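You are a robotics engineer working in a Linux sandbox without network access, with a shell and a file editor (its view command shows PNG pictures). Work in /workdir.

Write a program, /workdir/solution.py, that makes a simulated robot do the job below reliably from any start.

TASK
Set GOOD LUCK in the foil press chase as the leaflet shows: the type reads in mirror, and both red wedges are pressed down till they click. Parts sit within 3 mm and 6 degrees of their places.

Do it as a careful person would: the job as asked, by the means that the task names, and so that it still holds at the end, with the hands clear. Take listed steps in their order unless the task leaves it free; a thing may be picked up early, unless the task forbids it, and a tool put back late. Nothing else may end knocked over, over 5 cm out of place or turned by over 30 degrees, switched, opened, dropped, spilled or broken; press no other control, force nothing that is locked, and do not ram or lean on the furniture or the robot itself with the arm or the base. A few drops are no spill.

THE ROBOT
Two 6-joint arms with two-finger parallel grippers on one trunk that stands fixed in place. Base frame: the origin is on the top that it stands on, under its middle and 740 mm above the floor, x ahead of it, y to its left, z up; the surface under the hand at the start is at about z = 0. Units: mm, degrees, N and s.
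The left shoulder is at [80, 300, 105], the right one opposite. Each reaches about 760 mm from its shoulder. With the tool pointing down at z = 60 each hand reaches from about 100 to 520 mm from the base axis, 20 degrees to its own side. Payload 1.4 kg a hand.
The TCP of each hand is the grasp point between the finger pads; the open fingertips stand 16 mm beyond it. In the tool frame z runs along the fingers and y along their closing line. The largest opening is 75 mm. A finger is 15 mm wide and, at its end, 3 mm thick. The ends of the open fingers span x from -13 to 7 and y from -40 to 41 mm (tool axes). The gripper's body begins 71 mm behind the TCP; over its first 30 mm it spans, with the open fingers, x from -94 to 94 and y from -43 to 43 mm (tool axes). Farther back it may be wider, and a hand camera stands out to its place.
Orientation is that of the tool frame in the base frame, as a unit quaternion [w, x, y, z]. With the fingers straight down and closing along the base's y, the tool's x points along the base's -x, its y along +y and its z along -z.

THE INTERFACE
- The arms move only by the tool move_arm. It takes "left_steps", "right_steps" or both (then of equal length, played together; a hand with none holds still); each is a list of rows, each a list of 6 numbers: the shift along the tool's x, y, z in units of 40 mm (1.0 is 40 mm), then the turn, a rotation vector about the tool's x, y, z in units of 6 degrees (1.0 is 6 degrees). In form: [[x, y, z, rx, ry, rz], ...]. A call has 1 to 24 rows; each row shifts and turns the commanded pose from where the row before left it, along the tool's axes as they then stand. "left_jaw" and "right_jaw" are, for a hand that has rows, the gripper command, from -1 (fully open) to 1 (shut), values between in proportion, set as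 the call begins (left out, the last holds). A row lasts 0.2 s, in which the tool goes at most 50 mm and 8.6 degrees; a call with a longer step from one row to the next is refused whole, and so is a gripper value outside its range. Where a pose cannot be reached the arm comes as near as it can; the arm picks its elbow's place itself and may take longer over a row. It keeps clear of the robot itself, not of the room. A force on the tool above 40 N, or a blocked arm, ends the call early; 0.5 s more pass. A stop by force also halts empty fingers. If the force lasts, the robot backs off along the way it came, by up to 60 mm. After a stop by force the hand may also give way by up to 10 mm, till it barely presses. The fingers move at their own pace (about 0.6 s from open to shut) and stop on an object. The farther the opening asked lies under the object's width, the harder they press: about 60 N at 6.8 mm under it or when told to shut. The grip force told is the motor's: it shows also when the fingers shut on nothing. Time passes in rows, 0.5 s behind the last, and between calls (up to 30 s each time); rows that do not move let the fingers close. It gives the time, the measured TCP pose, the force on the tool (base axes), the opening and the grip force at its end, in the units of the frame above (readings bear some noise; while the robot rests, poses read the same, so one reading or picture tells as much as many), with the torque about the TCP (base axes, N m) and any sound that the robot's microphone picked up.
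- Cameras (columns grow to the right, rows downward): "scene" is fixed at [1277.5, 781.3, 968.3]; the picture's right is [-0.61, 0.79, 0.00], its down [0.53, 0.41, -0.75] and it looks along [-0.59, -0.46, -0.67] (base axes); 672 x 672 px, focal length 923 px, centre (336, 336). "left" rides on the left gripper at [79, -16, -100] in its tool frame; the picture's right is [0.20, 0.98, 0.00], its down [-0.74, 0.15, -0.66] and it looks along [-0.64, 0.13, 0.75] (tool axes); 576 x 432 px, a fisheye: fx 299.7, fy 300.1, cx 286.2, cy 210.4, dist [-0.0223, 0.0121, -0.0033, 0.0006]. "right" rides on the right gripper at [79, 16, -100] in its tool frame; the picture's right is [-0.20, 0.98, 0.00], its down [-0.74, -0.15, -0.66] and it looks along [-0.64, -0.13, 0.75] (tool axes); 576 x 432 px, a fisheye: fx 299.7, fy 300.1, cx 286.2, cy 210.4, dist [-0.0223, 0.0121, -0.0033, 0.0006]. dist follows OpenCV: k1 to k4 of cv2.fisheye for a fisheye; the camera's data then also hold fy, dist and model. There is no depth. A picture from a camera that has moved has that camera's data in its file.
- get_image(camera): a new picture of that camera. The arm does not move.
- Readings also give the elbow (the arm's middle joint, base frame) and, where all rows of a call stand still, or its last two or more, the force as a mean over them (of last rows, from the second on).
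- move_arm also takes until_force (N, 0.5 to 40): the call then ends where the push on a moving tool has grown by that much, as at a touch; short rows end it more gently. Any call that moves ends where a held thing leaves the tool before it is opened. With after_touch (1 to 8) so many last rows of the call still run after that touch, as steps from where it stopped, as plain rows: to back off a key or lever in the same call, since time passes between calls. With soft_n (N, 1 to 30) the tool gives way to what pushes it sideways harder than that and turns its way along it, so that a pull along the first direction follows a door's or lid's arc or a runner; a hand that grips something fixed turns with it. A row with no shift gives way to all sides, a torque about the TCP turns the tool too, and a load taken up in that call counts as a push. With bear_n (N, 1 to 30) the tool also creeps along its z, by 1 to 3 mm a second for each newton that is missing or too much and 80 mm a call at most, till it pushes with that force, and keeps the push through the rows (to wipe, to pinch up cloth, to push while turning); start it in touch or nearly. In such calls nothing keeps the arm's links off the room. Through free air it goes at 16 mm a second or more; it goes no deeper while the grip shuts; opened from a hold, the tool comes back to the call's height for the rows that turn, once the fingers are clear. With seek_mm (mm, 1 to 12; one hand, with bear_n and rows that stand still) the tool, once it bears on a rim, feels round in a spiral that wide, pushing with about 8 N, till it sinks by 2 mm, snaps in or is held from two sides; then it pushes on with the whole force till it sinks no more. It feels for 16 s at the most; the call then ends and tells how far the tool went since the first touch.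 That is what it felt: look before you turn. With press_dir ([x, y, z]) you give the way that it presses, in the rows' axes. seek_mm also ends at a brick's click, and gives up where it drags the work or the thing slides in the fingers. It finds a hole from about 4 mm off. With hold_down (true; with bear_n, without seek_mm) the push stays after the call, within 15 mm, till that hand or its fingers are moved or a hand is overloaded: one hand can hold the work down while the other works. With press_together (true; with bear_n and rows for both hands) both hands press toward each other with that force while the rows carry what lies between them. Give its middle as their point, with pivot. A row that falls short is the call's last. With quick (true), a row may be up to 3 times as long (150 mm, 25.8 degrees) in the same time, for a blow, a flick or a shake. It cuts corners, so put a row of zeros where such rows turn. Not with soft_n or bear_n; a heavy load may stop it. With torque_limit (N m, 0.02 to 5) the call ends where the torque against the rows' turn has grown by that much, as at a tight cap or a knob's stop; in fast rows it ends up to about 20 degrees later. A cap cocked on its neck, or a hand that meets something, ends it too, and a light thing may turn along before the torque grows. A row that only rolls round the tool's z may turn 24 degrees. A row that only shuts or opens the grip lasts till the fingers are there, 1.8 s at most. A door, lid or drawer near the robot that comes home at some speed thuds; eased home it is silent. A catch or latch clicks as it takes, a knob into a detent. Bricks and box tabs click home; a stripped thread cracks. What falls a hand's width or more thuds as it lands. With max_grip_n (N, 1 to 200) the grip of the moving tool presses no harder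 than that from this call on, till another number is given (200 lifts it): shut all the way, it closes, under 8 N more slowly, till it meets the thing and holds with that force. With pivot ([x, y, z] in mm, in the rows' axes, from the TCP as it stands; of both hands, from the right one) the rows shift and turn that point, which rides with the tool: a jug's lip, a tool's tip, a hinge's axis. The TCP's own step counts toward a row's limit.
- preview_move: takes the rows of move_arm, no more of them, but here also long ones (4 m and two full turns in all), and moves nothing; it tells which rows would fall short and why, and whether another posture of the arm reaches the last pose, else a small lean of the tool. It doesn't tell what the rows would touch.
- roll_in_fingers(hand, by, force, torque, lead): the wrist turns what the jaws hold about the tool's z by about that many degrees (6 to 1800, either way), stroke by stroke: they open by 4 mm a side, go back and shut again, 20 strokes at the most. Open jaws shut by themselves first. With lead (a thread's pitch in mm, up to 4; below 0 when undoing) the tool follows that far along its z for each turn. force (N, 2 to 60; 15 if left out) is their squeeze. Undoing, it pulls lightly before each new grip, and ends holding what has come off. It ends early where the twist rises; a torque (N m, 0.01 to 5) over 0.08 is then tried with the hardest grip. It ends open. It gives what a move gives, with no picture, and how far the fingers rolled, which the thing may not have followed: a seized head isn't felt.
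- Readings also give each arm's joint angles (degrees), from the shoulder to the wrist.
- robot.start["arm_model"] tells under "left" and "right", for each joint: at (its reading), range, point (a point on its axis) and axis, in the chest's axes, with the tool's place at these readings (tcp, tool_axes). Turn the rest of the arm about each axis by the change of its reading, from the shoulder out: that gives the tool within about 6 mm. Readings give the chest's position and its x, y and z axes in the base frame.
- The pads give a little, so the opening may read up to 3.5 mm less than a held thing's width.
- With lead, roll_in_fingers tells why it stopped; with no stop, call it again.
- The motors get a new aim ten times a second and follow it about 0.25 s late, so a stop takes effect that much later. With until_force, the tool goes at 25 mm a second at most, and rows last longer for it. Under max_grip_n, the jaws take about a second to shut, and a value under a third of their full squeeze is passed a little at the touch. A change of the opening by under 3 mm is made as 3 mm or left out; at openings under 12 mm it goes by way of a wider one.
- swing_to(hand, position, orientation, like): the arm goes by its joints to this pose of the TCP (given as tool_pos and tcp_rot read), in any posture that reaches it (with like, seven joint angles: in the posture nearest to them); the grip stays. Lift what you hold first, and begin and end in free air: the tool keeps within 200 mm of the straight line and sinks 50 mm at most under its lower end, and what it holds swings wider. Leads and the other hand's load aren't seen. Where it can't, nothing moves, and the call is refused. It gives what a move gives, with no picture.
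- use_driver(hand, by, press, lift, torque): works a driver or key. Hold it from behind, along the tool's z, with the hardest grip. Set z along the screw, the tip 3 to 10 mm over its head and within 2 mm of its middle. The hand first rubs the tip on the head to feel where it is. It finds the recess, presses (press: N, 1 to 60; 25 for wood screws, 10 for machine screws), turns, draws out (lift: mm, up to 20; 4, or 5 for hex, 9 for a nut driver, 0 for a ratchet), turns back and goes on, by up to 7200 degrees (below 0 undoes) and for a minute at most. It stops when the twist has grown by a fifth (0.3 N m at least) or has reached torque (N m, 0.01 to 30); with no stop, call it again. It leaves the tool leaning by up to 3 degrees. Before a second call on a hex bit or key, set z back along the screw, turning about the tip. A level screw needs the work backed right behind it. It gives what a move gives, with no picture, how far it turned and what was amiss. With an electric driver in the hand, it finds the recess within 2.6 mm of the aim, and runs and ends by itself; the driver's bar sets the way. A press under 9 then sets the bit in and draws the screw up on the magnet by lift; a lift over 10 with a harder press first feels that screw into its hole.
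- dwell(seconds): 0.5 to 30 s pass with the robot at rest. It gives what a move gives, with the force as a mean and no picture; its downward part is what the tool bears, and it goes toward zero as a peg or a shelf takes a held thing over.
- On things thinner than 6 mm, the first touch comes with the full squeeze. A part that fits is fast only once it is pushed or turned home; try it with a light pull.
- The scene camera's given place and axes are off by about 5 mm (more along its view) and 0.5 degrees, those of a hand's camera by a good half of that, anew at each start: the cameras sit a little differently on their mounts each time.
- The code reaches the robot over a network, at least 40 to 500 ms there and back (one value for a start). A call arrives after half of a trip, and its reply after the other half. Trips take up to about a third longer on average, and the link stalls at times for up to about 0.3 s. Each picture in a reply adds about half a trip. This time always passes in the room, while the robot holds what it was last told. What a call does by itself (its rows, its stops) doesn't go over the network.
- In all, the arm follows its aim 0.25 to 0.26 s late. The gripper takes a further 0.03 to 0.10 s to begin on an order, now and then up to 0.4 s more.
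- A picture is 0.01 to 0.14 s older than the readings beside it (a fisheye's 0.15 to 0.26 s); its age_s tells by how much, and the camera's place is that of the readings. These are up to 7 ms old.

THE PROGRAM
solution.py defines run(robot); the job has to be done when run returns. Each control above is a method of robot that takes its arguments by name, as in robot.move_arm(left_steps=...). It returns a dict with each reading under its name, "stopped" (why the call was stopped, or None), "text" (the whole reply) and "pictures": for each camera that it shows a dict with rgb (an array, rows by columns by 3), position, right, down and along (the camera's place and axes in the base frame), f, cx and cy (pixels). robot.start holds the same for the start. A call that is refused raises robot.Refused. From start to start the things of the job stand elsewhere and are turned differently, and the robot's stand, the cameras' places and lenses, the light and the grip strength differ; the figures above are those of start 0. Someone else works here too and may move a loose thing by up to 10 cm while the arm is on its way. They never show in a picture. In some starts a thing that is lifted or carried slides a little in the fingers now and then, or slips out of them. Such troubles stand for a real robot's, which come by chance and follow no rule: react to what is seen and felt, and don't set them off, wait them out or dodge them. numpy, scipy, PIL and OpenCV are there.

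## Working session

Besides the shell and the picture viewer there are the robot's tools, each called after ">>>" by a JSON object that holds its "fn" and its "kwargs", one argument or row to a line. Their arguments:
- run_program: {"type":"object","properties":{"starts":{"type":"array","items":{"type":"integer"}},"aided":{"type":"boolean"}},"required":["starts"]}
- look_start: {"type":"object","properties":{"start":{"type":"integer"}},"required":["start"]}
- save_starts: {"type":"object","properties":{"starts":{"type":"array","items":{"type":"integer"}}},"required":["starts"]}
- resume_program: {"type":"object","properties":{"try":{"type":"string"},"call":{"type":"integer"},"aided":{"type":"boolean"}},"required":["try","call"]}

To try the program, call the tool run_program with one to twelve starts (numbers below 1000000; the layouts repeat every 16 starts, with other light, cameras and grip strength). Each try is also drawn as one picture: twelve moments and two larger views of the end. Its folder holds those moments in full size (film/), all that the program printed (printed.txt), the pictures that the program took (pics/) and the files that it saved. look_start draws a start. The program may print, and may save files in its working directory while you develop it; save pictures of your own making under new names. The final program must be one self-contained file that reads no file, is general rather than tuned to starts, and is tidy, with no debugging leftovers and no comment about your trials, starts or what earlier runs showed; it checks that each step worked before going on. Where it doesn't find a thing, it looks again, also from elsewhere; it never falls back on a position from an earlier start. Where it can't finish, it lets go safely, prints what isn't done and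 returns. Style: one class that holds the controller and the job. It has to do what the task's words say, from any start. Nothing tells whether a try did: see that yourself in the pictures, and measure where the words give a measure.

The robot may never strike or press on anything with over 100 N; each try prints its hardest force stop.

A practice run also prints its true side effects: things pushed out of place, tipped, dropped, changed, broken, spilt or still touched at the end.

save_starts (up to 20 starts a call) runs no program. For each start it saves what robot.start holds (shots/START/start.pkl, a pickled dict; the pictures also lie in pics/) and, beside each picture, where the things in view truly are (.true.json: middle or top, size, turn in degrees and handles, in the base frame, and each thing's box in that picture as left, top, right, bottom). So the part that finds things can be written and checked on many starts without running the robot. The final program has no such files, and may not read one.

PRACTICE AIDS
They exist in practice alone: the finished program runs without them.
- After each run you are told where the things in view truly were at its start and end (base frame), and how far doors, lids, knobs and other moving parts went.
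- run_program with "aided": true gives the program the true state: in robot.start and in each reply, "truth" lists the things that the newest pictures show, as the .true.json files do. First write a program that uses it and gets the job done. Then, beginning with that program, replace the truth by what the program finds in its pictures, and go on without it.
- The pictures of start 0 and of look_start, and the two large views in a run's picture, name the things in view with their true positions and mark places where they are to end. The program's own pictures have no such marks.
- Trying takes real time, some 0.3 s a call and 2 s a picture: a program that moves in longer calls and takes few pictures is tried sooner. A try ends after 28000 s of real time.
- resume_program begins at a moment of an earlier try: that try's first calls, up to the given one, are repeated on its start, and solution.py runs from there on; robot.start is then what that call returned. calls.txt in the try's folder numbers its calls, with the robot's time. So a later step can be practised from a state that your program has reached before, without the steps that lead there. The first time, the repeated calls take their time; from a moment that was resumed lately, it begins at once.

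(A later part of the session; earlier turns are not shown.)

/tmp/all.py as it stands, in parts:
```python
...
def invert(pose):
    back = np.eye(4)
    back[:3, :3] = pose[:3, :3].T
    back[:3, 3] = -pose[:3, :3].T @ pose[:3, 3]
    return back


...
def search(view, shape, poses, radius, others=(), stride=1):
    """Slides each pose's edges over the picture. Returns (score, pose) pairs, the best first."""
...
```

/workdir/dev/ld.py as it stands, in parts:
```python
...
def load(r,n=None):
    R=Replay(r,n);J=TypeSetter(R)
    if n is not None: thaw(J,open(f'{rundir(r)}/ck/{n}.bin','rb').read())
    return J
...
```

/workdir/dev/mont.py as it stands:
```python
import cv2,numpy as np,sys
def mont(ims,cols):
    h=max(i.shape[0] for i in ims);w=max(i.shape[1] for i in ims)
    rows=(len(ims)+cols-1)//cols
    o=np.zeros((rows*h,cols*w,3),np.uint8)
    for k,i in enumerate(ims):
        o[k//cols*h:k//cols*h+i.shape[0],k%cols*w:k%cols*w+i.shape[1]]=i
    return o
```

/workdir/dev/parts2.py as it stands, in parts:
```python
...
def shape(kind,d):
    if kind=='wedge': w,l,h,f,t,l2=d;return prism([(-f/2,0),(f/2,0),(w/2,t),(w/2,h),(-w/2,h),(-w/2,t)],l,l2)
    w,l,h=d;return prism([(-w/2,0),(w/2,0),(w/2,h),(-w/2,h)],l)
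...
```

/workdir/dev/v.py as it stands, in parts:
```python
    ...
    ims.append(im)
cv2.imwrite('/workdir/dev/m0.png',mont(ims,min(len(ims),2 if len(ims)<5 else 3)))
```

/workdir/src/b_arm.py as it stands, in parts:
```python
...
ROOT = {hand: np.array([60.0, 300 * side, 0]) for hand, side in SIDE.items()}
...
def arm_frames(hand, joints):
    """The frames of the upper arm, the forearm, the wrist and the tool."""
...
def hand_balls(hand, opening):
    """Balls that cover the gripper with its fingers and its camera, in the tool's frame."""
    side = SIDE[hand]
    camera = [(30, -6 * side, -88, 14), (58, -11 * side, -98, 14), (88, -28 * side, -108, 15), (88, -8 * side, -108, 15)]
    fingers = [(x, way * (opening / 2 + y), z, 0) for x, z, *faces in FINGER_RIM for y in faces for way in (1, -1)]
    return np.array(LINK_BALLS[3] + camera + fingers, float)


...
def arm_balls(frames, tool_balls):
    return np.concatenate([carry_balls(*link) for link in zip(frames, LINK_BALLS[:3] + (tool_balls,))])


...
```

```bash
cd /workdir && cat > dev/selfc.py <<'E'
exec(open('/workdir/dev/ld.py').read())
import re
out,err=pickle.load(open(sorted(glob.glob('runs/*/prev.pkl'))[-1],'rb'))
S=[]
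for h,qs,t in out:
    m=re.search(r'\(row (\d+)',t);k=int(m.group(1))-1 if m else 24
    for q in qs[max(0,k-4):k]: S.append((h,q,0))
    if m: S.append((h,qs[k],1))
lab=np.array([s[2] for s in S])
groups=dict(fore=slice(3,9),wrist=slice(9,13),body=slice(13,28),cyl=slice(28,30),cam=slice(30,34),fing=slice(34,None))
def feats(h,q,op=75):
    F=arm_frames(h,q);B=arm_balls(F,hand_balls(h,op));f={}
    sh=F[0][:3,3];up=F[0][:3,2]
    for g,sl in groups.items():
        b=B[sl];p=b[:,:3]
        f[g,'turret']=(np.hypot(np.hypot(*(p-ROOT[h])[:,:2].T),(p[:,2]-105).clip(0))-b[:,3]).min()
        f[g,'pole']=(np.hypot(p[:,0],p[:,1])-b[:,3]).min()
        if g not in('fore',):
            t=((p-sh)@up).clip(0,264);f[g,'upper']=(np.linalg.norm(p-sh-t[:,None]*up,axis=1)-b[:,3]).min()
    return f
if __name__=='__main__':
    Fs=[feats(h,q) for h,q,_ in S];left=lab==1
    for k in Fs[0]:
        v=np.array([f[k] for f in Fs]);th=v[lab==0].min();c=(v<th)&(lab==1);left=left&~c
        print(k,'ok min',np.sort(v[lab==0])[[0,3,10,30]],'explains',c.sum())
    print(left.sum(),'unexplained of',lab.sum())
    for i in np.nonzero(lab==1)[0][:40]:
        h,q,_=S[i];T=arm_frames(h,q)[3];f=Fs[i]
        print(h[0],q.round(),T[:3,3].round(),*[f'{min((f[k],k[0]) for k in f if k[1]==o)[1]}-{o} {min(f[k] for k in f if k[1]==o):.0f}' for o in('turret','pole','upper')])
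E
python dev/selfc.py
```

```text
('fore', 'turret') ok min [156.48 160.86 165.17 172.36] explains 1
('fore', 'pole') ok min [-34.79 -23.21  -6.81  10.85] explains 0
('wrist', 'turret') ok min [107.9  110.92 118.27 127.52] explains 3
('wrist', 'pole') ok min [-39.09 -25.24  -8.04   7.14] explains 0
('wrist', 'upper') ok min [ 91.89  94.96 102.58 110.06] explains 3
('body', 'turret') ok min [59.76 65.38 70.63 77.9 ] explains 2
('body', 'pole') ok min [-4.4  -0.14  8.45 20.  ] explains 2
('body', 'upper') ok min [42.35 49.12 54.13 61.34] explains 1
('cyl', 'turret') ok min [ 91.06  97.04 101.91 107.68] explains 1
('cyl', 'pole') ok min [14.07 21.96 26.37 38.14] explains 4
('cyl', 'upper') ok min [74.24 79.19 84.32 90.01] explains 3
('cam', 'turret') ok min [44.75 49.63 52.84 57.97] explains 2
('cam', 'pole') ok min [-11.41  -5.39   0.16  12.05] explains 1
('cam', 'upper') ok min [26.32 28.66 31.15 35.16] explains 4
('fing', 'turret') ok min [49.29 57.82 61.1  65.09] explains 0
('fing', 'pole') ok min [ 4.   10.52 16.23 23.59] explains 0
('fing', 'upper') ok min [43.04 44.87 46.17 48.74] explains 20
157 unexplained of 194
l [  7. -16. 141.  72.  69.  39.] [135. 204.  69.] fing-turret 62 cam-pole 196 fing-upper 45
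l [ 10. -29. 136.  76.  87.  36.] [151. 251.  85.] fing-turret 64 cam-pole 196 fing-upper 44
l [ 32. -17. 133.  76.  93. -13.] [153. 263.  80.] fing-turret 83 fing-pole 234 cam-upper 24
l [-29. -23. 143.  68.  84.  29.] [154. 309.  48.] fing-turret 59 fore-pole 209 fing-upper 43
l [  7. -41. 143.  69.  76. -48.] [167. 277.  67.] cam-turret 62 fing-pole 245 fing-upper 47
l [ 84.  10. 111.  55.  87. -32.] [104.  19.  47.] cam-turret 182 fing-pole 30 cam-upper 148
l [ 66. -50. 137.  65.  95.   7.] [121. 183. 113.] cam-turret 51 fing-pole 142 cam-upper 29
l [ 98. -14. 137.  69. 116. 100.] [ 75. 145.  40.] fing-turret 102 wrist-pole 31 fing-upper 85
l [  0. -25. 135.  60.  90.  -0.] [219. 299.  73.] cam-turret 63 fore-pole 250 cam-upper 39
l [ 85.   2. 122.  51.  90.  -4.] [82. 56. 38.] cam-turret 135 fing-pole 28 cam-upper 111
l [ 78. -41. 142.  52.  96.  11.] [106. 138.  80.] cam-turret 45 fing-pole 95 cam-upper 32
l [ 27. -45. 134.  62.  89.  -2.] [197. 229. 123.] cam-turret 60 fing-pole 239 cam-upper 39
l [ 80. -29. 141.  47.  90.  -0.] [ 93. 113.  62.] cam-turret 58 fing-pole 57 cam-upper 40
l [ 93.   5. 112.  70.  96. -33.] [89. 78. 81.] cam-turret 168 wrist-pole -1 cam-upper 114
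l [ 83.  11. 104.  55. 102.  47.] [101. -26.  69.] fore-turret 218 cam-pole 2 wrist-upper 204
l [ 67. -26. 136.  67.  88. -22.] [120. 190.  72.] cam-turret 65 fing-pole 115 cam-upper 30
l [-35. -32. 142.  68.  92.  45.] [164. 341.  59.] fing-turret 62 fore-pole 185 fing-upper 42
l [ 81.   5. 110.  67. 111.  74.] [121.  39.  75.] fing-turret 211 cam-pole -1 fing-upper 189
l [105. -38. 144.  68. 118. -95.] [137. 143. 101.] fing-turret 65 wrist-pole 90 fing-upper 46
l [ 56. -25. 148.  56.  87. -80.] [167. 202.  19.] fing-turret 87 body-pole 158 body-upper 79
l [ 85. -34. 139.  74.  86. -69.] [100. 191.  76.] fing-turret 58 wrist-pole 98 fing-upper 41
l [-26. -12. 138.  76.  78.  26.] [153. 285.  67.] fing-turret 54 fore-pole 237 fing-upper 40
l [ 61. -27. 136.  74. 101.  87.] [116. 178.  70.] fing-turret 81 cam-pole 91 fing-upper 62
l [ 89.  24.  81.  59. 100.  30.] [  71. -109.   98.] fore-turret 223 cam-pole -1 wrist-upper 204
l [ 61. -40. 136.  68.  79. -31.] [113. 181.  97.] cam-turret 60 fing-pole 123 cam-upper 35
l [ 37. -22. 146.  65.  84.  28.] [104. 221.  34.] fing-turret 56 fing-pole 190 body-upper 45
l [ 93. -25. 151.  46. 116. -92.] [163. 119.  49.] fing-turret 113 wrist-pole 59 body-upper 105
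l [-37. -23. 147.  64.  74.  57.] [189. 294.  42.] fing-turret 68 fore-pole 202 fing-upper 57
l [ 86.   7. 102.  52. 111.  45.] [114. -51. 107.] fore-turret 217 cam-pole -8 wrist-upper 204
l [ 94.  -7. 121.  65.  86. -76.] [76. 71. 80.] fing-turret 171 wrist-pole -4 fing-upper 151
l [-37. -41. 138.  76.  72. -61.] [153. 350.  87.] fing-turret 57 fore-pole 168 fing-upper 43
l [ 85. -50. 149.  66. 105.  40.] [ 86. 201.  54.] body-turret 54 wrist-pole 129 body-upper 37
l [ 80.  10. 115.  48. 118.  53.] [161.  10.  35.] fore-turret 218 cam-pole 22 wrist-upper 199
l [  9. -32. 139.  70.  84. -65.] [183. 301.  68.] fing-turret 65 fing-pole 251 fing-upper 45
l [ 88.  -3. 128.  56.  89.  27.] [ 46. 100.  38.] cam-turret 135 wrist-pole 27 cam-upper 113
l [ 83. -13. 132.  69.  87.  17.] [ 53. 172.  65.] cam-turret 97 wrist-pole 59 cam-upper 61
l [128. -41. 141.  79. 114. -75.] [ 87. 163. 112.] fing-turret 56 fing-pole 130 fing-upper 36
l [119. -19. 141.  78. 115. -49.] [112. 188.  87.] fing-turret 66 wrist-pole 85 fing-upper 55
l [ 97. -10. 125.  64.  92. -73.] [83. 85. 77.] fing-turret 156 wrist-pole -9 fing-upper 137
l [ 93.   3. 108.  52.  97.  21.] [ 50. -19.  97.] cam-turret 211 wrist-pole 0 cam-upper 178
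```

```bash
cd /workdir && cat > dev/selfc2.py <<'E'
__name__='x';exec(open('/workdir/dev/selfc.py').read())
from scipy.optimize import minimize
# mirror everything to the left arm
Fr=np.array([np.array(arm_frames('left',q)) for h,q,_ in S]);Q=np.array([q for _,q,_ in S])
HB=hand_balls('left',75);B=np.array([arm_balls(f,HB) for f in Fr])
import matplotlib;matplotlib.use('Agg');import matplotlib.pyplot as plt
fig,ax=plt.subplots(2,3,figsize=(18,11))
up=np.einsum('nij,nbj->nbi',np.array([invert(f[0])[:3] for f in Fr]),np.concatenate([B[...,:3],np.ones(B.shape[:2]+(1,))],-1))
Fs=[feats('left',q) for q in Q]
d=lambda o:np.array([min(f[k] for k in f if k[1]==o and k[0]!='fore') for f in Fs])
T=Fr[:,3,:3,3]
near=(d('turret')<120)
for l,c in((0,'g'),(1,'r')):
    m=(lab==l)&near;ax[0,0].plot(d('turret')[m],d('upper')[m],c+'.',ms=3+3*l)
    m=(lab==l);ax[0,1].plot(Q[m,2],Q[m,3],c+'.',ms=3+3*l);ax[0,2].plot(Q[m,2],Q[m,1],c+'.',ms=3+3*l)
    m=(lab==l)&~near;ax[1,0].plot(T[m,0],T[m,1],c+'.',ms=3+3*l)
m=lab==0;P=B[m][:,9:].reshape(-1,4);k=(np.abs(P[:,1])<25)&(P[:,0]<150);ax[1,1].plot(P[k,0]-P[k,3],P[k,2],'g.',ms=1)
k=(P[:,2]<200)&(np.hypot(P[:,0],P[:,1])<150);u=P[k,:2]*(1-P[k,3:]/np.hypot(P[k,0],P[k,1])[:,None]);ax[1,2].scatter(u[:,0],u[:,1],c=P[k,2],s=3)
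for a in ax.ravel():a.grid()
plt.tight_layout();plt.savefig('dev/m0.png',dpi=80)
E
python dev/selfc2.py
```

```text
Traceback (most recent call last):
  File "/workdir/dev/selfc2.py", line 6, in <module>
    import matplotlib;matplotlib.use('Agg');import matplotlib.pyplot as plt
    ^^^^^^^^^^^^^^^^^
ModuleNotFoundError: No module named 'matplotlib'
```

View /workdir/dev/m0.png

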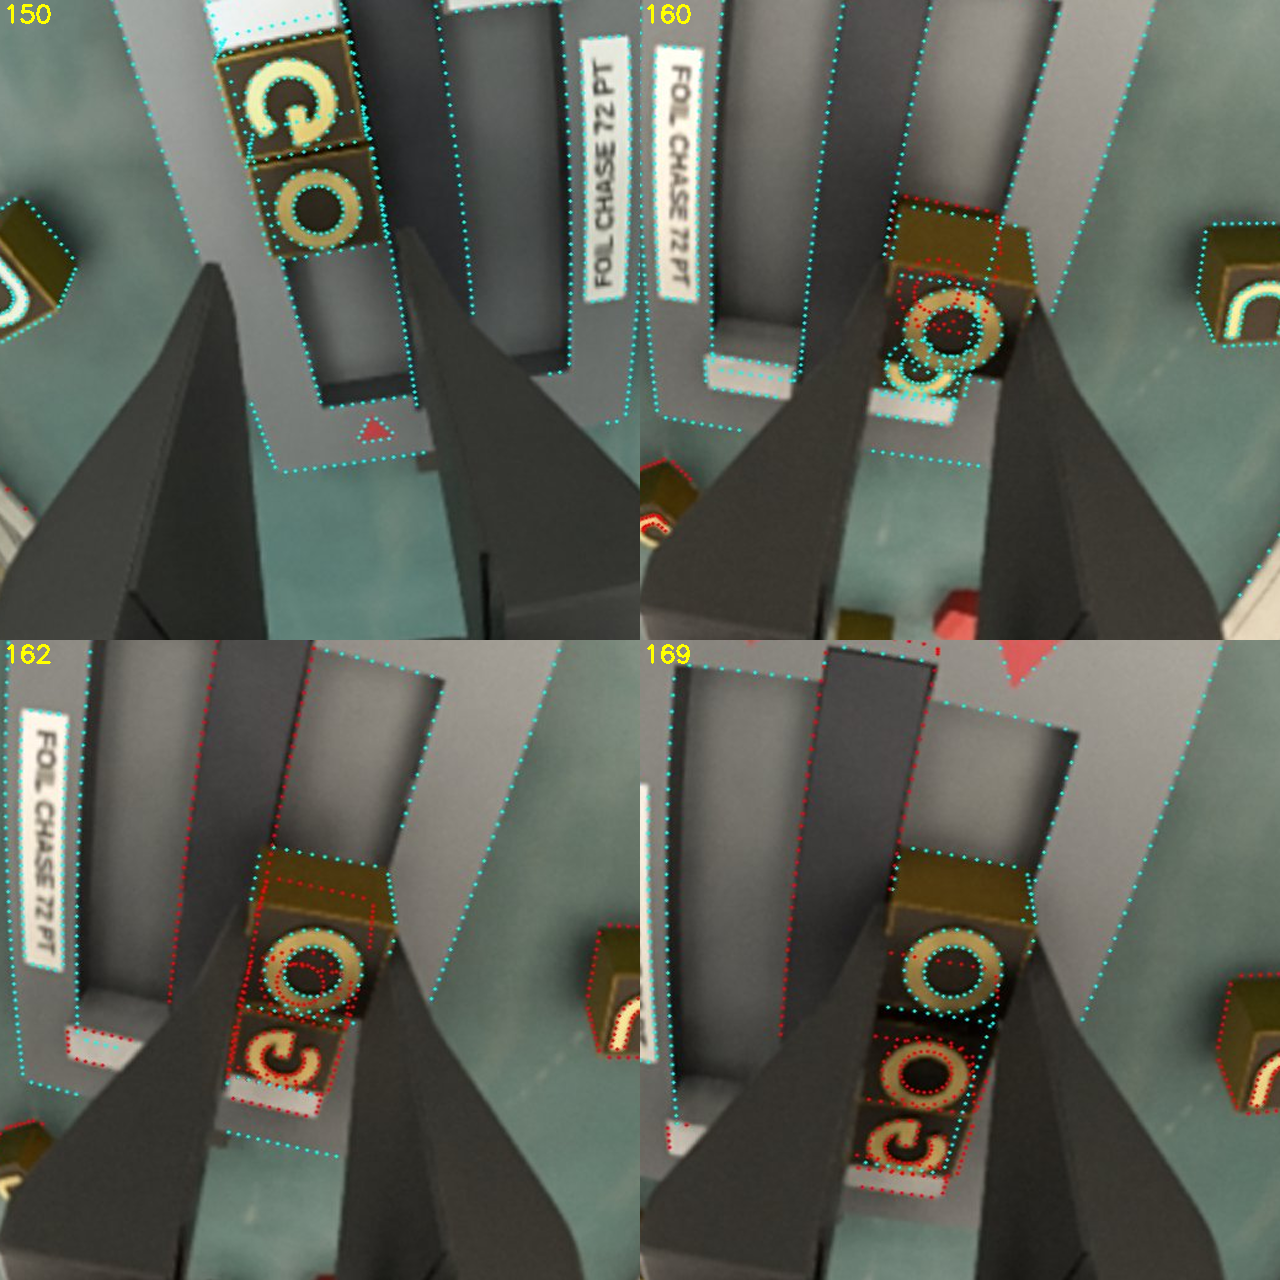

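```bash
cd /workdir && ls -la src dev runs && wc -l src/*.py
```

```text
dev:
total 303868
drwxr-xr-x 2 agent agent      4096 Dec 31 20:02 .
drwxr-xr-x 8 agent agent      4096 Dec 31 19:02 ..
-rw-r--r-- 1 agent agent       601 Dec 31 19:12 W12.pkl
-rw-r--r-- 1 agent agent       615 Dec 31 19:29 build.py
-rw-r--r-- 1 agent agent      1627 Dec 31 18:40 cam.py
-rw-r--r-- 1 agent agent      1020 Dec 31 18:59 dbg.py
-rw-r--r-- 1 agent agent      3299 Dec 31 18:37 exbase.py
-rw-r--r-- 1 agent agent      2233 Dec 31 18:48 fing.py
-rw-r--r-- 1 agent agent      6785 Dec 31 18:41 fit0.py
-rw-r--r-- 1 agent agent      6525 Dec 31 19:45 harness.py
-rw-r--r-- 1 agent agent  33594602 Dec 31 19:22 ims.pkl
-rw-r--r-- 1 agent agent     58923 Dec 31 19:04 kdata.pkl
-rw-r--r-- 1 agent agent      1812 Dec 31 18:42 kfit.py
-rw-r--r-- 1 agent agent      1280 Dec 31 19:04 kfit2.py
-rw-r--r-- 1 agent agent      1549 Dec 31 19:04 kfit3.py
-rw-r--r-- 1 agent agent      1473 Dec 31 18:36 kin.py
-rw-r--r-- 1 agent agent      1686 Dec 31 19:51 ld.py
-rw-r--r-- 1 agent agent      1057 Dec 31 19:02 lib.py
-rw-r--r-- 1 agent agent   1797603 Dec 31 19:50 m0.png
-rw-r--r-- 1 agent agent   1269540 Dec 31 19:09 m1.png
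-rw-r--r-- 1 agent agent   2606771 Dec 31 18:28 m2.png
-rw-r--r-- 1 agent agent   2724617 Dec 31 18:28 m3.png
-rw-r--r-- 1 agent agent       306 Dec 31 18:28 mont.py
-rw-r--r-- 1 agent agent 268904880 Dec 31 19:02 obs12.pkl
-rw-r--r-- 1 agent agent      1171 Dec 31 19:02 p3.py
-rw-r--r-- 1 agent agent      1047 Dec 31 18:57 parts.py
-rw-r--r-- 1 agent agent     15368 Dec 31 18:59 parts007.pkl
-rw-r--r-- 1 agent agent      4210 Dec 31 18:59 parts2.py
-rw-r--r-- 1 agent agent      6602 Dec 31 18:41 poses004.pkl
-rw-r--r-- 1 agent agent      1493 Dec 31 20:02 selfc.py
-rw-r--r-- 1 agent agent      1293 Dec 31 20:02 selfc2.py
-rw-r--r-- 1 agent agent       130 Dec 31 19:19 show.py
-rw-r--r-- 1 agent agent      1141 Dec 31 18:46 side.py
-rw-r--r-- 1 agent agent      1178 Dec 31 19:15 t_leaf.py
-rw-r--r-- 1 agent agent      1754 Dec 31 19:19 t_look.py
-rw-r--r-- 1 agent agent      1866 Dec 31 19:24 t_plan.py
-rw-r--r-- 1 agent agent      1826 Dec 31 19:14 t_scene.py
-rwxr-xr-x 1 agent agent       215 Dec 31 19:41 tr.sh
-rw-r--r-- 1 agent agent      3025 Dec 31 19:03 tune.py
-rw-r--r-- 1 agent agent      3758 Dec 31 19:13 tune2.py
-rw-r--r-- 1 agent agent       636 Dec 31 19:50 v.py
-rw-r--r-- 1 agent agent       118 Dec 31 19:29 x1.py
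-rw-r--r-- 1 agent agent       757 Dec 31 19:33 x2.py
-rw-r--r-- 1 agent agent      1725 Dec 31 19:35 x3.py
-rw-r--r-- 1 agent agent       103 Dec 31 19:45 x4.py
-rw-r--r-- 1 agent agent      1173 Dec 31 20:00 x5.py

runs:
total 72
drwxr-xr-x 18 agent agent 4096 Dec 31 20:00 .
drwxr-xr-x  8 agent agent 4096 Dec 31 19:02 ..
drwxr-xr-x  3 agent agent 4096 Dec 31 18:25 002_start1
drwxr-xr-x  4 agent agent 4096 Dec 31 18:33 003_start12
drwxr-xr-x  4 agent agent 4096 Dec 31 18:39 004_start12
drwxr-xr-x  4 agent agent 4096 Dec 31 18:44 005_start12
drwxr-xr-x  4 agent agent 4096 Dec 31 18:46 006_start12
drwxr-xr-x  4 agent agent 4096 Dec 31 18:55 007_start12
drwxr-xr-x  6 agent agent 4096 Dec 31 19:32 008_start0
drwxr-xr-x  6 agent agent 4096 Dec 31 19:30 008_start1
drwxr-xr-x  6 agent agent 4096 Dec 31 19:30 008_start12
drwxr-xr-x  6 agent agent 4096 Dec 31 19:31 008_start15
drwxr-xr-x  5 agent agent 4096 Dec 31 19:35 009_start12
drwxr-xr-x  5 agent agent 4096 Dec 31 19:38 010_start12
drwxr-xr-x  6 agent agent 4096 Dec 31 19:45 011_start12
drwxr-xr-x  6 agent agent 4096 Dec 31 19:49 012_start12
drwxr-xr-x  6 agent agent 4096 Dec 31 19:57 013_start12
drwxr-xr-x  4 agent agent 4096 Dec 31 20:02 014_start12

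src:
total 100
drwxr-xr-x 2 agent agent  4096 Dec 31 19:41 .
drwxr-xr-x 8 agent agent  4096 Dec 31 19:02 ..
-rw-r--r-- 1 agent agent  2195 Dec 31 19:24 a_geom.py
-rw-r--r-- 1 agent agent  6513 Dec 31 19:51 b_arm.py
-rw-r--r-- 1 agent agent 15573 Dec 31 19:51 c_shapes.py
-rw-r--r-- 1 agent agent  9452 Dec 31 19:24 d_vision.py
-rw-r--r-- 1 agent agent  7265 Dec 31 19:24 d_vision2.py
-rw-r--r-- 1 agent agent 12901 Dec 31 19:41 e_state.py
-rw-r--r-- 1 agent agent  7263 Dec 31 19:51 f_motion.py
-rw-r--r-- 1 agent agent  7224 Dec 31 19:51 g_plan.py
-rw-r--r-- 1 agent agent  6983 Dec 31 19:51 g_plan2.py
-rw-r--r-- 1 agent agent  1512 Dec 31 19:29 h_job.py
   78 src/a_geom.py
  127 src/b_arm.py
  294 src/c_shapes.py
  183 src/d_vision.py
  125 src/d_vision2.py
  242 src/e_state.py
  130 src/f_motion.py
  119 src/g_plan.py
  146 src/g_plan2.py
   30 src/h_job.py
 1474 total
```

```bash
cd /workdir && cat src/a_geom.py src/b_arm.py
```

```text
"""Sets GOOD LUCK in the foil press chase.

Lengths are in mm and angles in degrees; a pose is a 4 x 4 matrix. The chase's frame lies on the
table under its middle, x towards the spacers' end and y away from the label. A part's frame lies
in the middle of its foot, with the axes that it has when it sits in the chase.
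"""
from functools import cache
from itertools import product
from types import SimpleNamespace as Record

import cv2
import numpy as np
from scipy.sparse import csr_matrix
from scipy.sparse.csgraph import dijkstra
from scipy.spatial import ConvexHull
from scipy.spatial.transform import Rotation

# ---------------------------------------------------------------- poses

X, Y, Z = np.eye(3)


def shift(x=0.0, y=0.0, z=0.0):
    pose = np.eye(4)
    pose[:3, 3] = x, y, z
    return pose


def twist(vector):
    """The pose of a shift (first three numbers) and a rotation vector (last three)."""
    pose = shift(*vector[:3])
    pose[:3, :3] = cv2.Rodrigues(np.radians(np.asarray(vector[3:], float)))[0]
    return pose


def untwist(pose):
    return np.r_[pose[:3, 3], Rotation.from_matrix(pose[:3, :3]).as_rotvec(degrees=True)]


def turn(axis, angle):
    return twist(np.r_[0, 0, 0, axis * angle])


def invert(pose):
    back = np.eye(4)
    back[:3, :3] = pose[:3, :3].T
    back[:3, 3] = -pose[:3, :3].T @ pose[:3, 3]
    return back


def carry(pose, points):
    return np.asarray(points, float) @ pose[:3, :3].T + pose[:3, 3]


def about(point, pose):
    """The motion `pose`, made about `point` instead of the origin."""
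    return shift(*point) @ pose @ shift(*-np.asarray(point, float))


def unit(vectors):
    return vectors / (np.linalg.norm(vectors, axis=-1, keepdims=True) + 1e-12)


def heading(vector):
    return np.degrees(np.arctan2(vector[1], vector[0]))


def gap(first, second):
    """Distance and angle between two poses."""
    step = untwist(invert(first) @ second)
    return np.linalg.norm(step[:3]), np.linalg.norm(step[3:])


def slopes(function, at, step=1e-3):
    """Value and Jacobian of a function."""
    value = function(at)
    return value, np.stack([(function(at + step * way) - value) / step for way in np.eye(len(at))], -1)

# ---------------------------------------------------------------- arms

SIDE = {"left": 1, "right": -1}
ROOT = {hand: np.array([60.0, 300 * side, 0]) for hand, side in SIDE.items()}
LOWEST = np.array([-148, -88, 2, -88, 2, -118])
HIGHEST = np.array([173, 118, 175, 88, 178, 118])
UPPER_ARM, FOREARM, WRIST, HAND = 264.0, (245.0, 0, 60.0), 74.0, (44.0, 0, 166.25)
DOWN = np.diag([-1.0, 1, -1, 1])
TIP = 15.3                               # the fingertips' distance beyond the TCP
WIDEST = 75.0
MOUNT = {"left": twist([78.8, -16.45, -99.95, -34.3, -27.97, 74.73]),
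         "right": twist([78.8, 16.45, -99.95, -29.5, -36.3, 96.82])}


def arm_frames(hand, joints):
    """The frames of the upper arm, the forearm, the wrist and the tool."""
    side = SIDE[hand]
    upper = shift(*ROOT[hand]) @ turn(Z, -side * joints[0]) @ shift(20, 0, 105) @ turn(Y, joints[1])
    fore = upper @ shift(z=UPPER_ARM) @ turn(Y, joints[2] - 90)
    wrist = fore @ shift(*FOREARM) @ turn(Y, joints[3] - 90)
    tool = wrist @ shift(z=-WRIST) @ turn(X, side * (joints[4] - 90)) @ turn(Z, side * joints[5]) @ DOWN
    return upper, fore, wrist, tool @ shift(*HAND)


def solve(hand, poses):
    """The joint angles for one pose or many, whatever their limits; NaN where the arm is too short."""
    side, axes = SIDE[hand], poses[..., :3, :3] * [-1, 1, -1]
    x, y, z = np.moveaxis(poses[..., :3, 3] - poses[..., :3, :3] @ HAND - ROOT[hand] - 105 * Z, -1, 0)
    swing = np.arctan2(y, x)
    cos, sin = np.cos(swing)[..., None], np.sin(swing)[..., None]
    outward, sideways = cos * axes[..., 0, :] + sin * axes[..., 1, :], cos * axes[..., 1, :] - sin * axes[..., 0, :]
    pitch = np.arctan2(outward[..., 2], axes[..., 2, 2])
    out, up = np.hypot(x, y) - 20 + WRIST * np.sin(pitch), z + WRIST * np.cos(pitch)
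    fore = np.linalg.norm(FOREARM)
    with np.errstate(invalid="ignore"):
        bend = np.arccos((out ** 2 + up ** 2 - UPPER_ARM ** 2 - fore ** 2) / (2 * UPPER_ARM * fore))
    shoulder = np.arctan2(out, up) - np.arctan2(fore * np.sin(bend), UPPER_ARM + fore * np.cos(bend))
    elbow = bend + np.arctan2(FOREARM[2], FOREARM[0])
    return np.degrees(np.stack([-side * swing, shoulder, elbow, pitch - shoulder - elbow + np.pi,
                                np.pi / 2 - side * np.arcsin(sideways[..., 2].clip(-1, 1)),
                                side * np.arctan2(sideways[..., 0], sideways[..., 1])], -1))


def leeway(joints):
    """How far the joints are from their limits, the stretched elbow among them."""
    room = np.minimum(joints - LOWEST, HIGHEST - joints).min(-1)
    return np.nan_to_num(np.minimum(room, (joints[..., 2] - 14) / 2), nan=-99)


# What the readings leave out, and its likely size: the joints' offsets, their play, the base's
# shift and tilt, and the give of four joints under the arm's weight.
ERROR_MEANS = np.r_[[0] * 18, 0.2, 0.1, 1.6, -0.7]
ERROR_SIZES = np.r_[1, 1, 1, 2.5, 2.5, 3, [0.12] * 6, 20, 20, 20, 0.8, 0.8, 0.3, 0.4, 0.4, 0.7, 0.5]
PLAY, BASE, GIVE = slice(6, 12), slice(12, 18), slice(18, 22)


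def joint_errors(joints, errors):
    slants = np.stack([joints[..., 1], joints[..., 1:3].sum(-1), joints[..., 1:4].sum(-1), joints[..., 4] - 90], -1)
    give = np.zeros(joints.shape)
    give[..., 1:5] = errors[GIVE] * np.sin(np.radians(slants))
    return errors[:6] + errors[PLAY] + give


def base_error(hand, errors):
    return about(ROOT[hand], twist(errors[BASE]))


def true_frames(hand, joints, errors):
    return base_error(hand, errors) @ np.array(arm_frames(hand, joints + joint_errors(joints, errors)))


def joints_to_read(hand, poses, errors):
    """What the joints have to read for the tool to be truly at the poses."""
    joints = solve(hand, invert(base_error(hand, errors)) @ poses)
    return joints - joint_errors(joints - errors[:6], errors)


# Balls (x, y, z, radius) that cover the upper arm, the forearm, the wrist and the gripper's body.
LINK_BALLS = ([(0, 0, z, 44) for z in (80, 160, 220)],
              [(0, 0, 0, 50), (20, 0, 45, 50)] + [(x, 0, 60, 42) for x in (75, 120, 165, 205)],
              [(0, 0, 0, 48), (40, 0, -35, 42), (0, 0, -74, 46), (55, 0, -74, 45)],
              [(x, y, -71, 16) for x in (-90, -68, -46, -24, -3) for y in (-32, 0, 32)]
              + [(-44, 0, -100, 38), (-44, 0, -130, 38)])
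# A finger's rim: tool x and z, and how far its inner and outer faces lie behind the pad.
FINGER_RIM = np.array([(6, -45, 2, 22), (6, -26, 1.5, 14), (6, -11.6, 1.1, 7.6), (6, -3, 0.7, 6.2), (6, 6, 0.4, 4.6),
                       (6, TIP, 0, 2.9), (-0.8, TIP, 0, 2.9), (-7.5, TIP, 0, 2.9), (-12, 9.5, 0.2, 3.9),
                       (-16.5, 3.5, 0.5, 5), (-22, -3, 0.7, 6.2), (-31, -11.6, 1.1, 7.6), (-41, -21, 1.5, 12),
                       (-51, -28, 1.7, 15), (-62, -35, 2, 18), (-81, -44, 2, 22), (-95, -50, 2, 22)])


def hand_balls(hand, opening):
    """Balls that cover the gripper with its fingers and its camera, in the tool's frame."""
    side = SIDE[hand]
    camera = [(30, -6 * side, -88, 14), (58, -11 * side, -98, 14), (88, -28 * side, -108, 15), (88, -8 * side, -108, 15)]
    fingers = [(x, way * (opening / 2 + y), z, 0) for x, z, *faces in FINGER_RIM for y in faces for way in (1, -1)]
    return np.array(LINK_BALLS[3] + camera + fingers, float)


def carry_balls(pose, balls):
    balls = np.asarray(balls, float)
    return np.c_[carry(pose, balls[:, :3]), balls[:, 3]]


def arm_balls(frames, tool_balls):
    return np.concatenate([carry_balls(*link) for link in zip(frames, LINK_BALLS[:3] + (tool_balls,))])


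def aimed(hand, swing, reach, height, roll=0, lean=0):
    """A tool pose by its bearing and distance from the arm's foot; the bearing counts towards the middle."""
    return (shift(*ROOT[hand]) @ turn(Z, -SIDE[hand] * swing) @ shift(reach, 0, height) @ turn(Z, roll)
            @ turn(Y, lean) @ DOWN)


def above(poses, height):
    """The poses lifted; a tool that leans far also draws back a little."""
    lifted, back = poses.copy(), -poses[..., :3, 2] * [1, 1, 0]
    lifted[..., :3, 3] += height * (Z + back * (np.linalg.norm(back, axis=-1, keepdims=True) - 0.5).clip(0) * 2)
    return lifted


def clearance(balls, room):
    """How far balls stay outside the margins of the solids and the other arm in a room."""
    depths = (room.planes[..., :3] @ balls[:, :3].T + room.planes[..., 3:]).max(1) - balls[:, 3]
    apart = np.linalg.norm(balls[:, None, :3] - room.balls[:, :3], axis=-1) - balls[:, 3:] - room.balls[:, 3]
    return min(depths.min(), apart.min())
```

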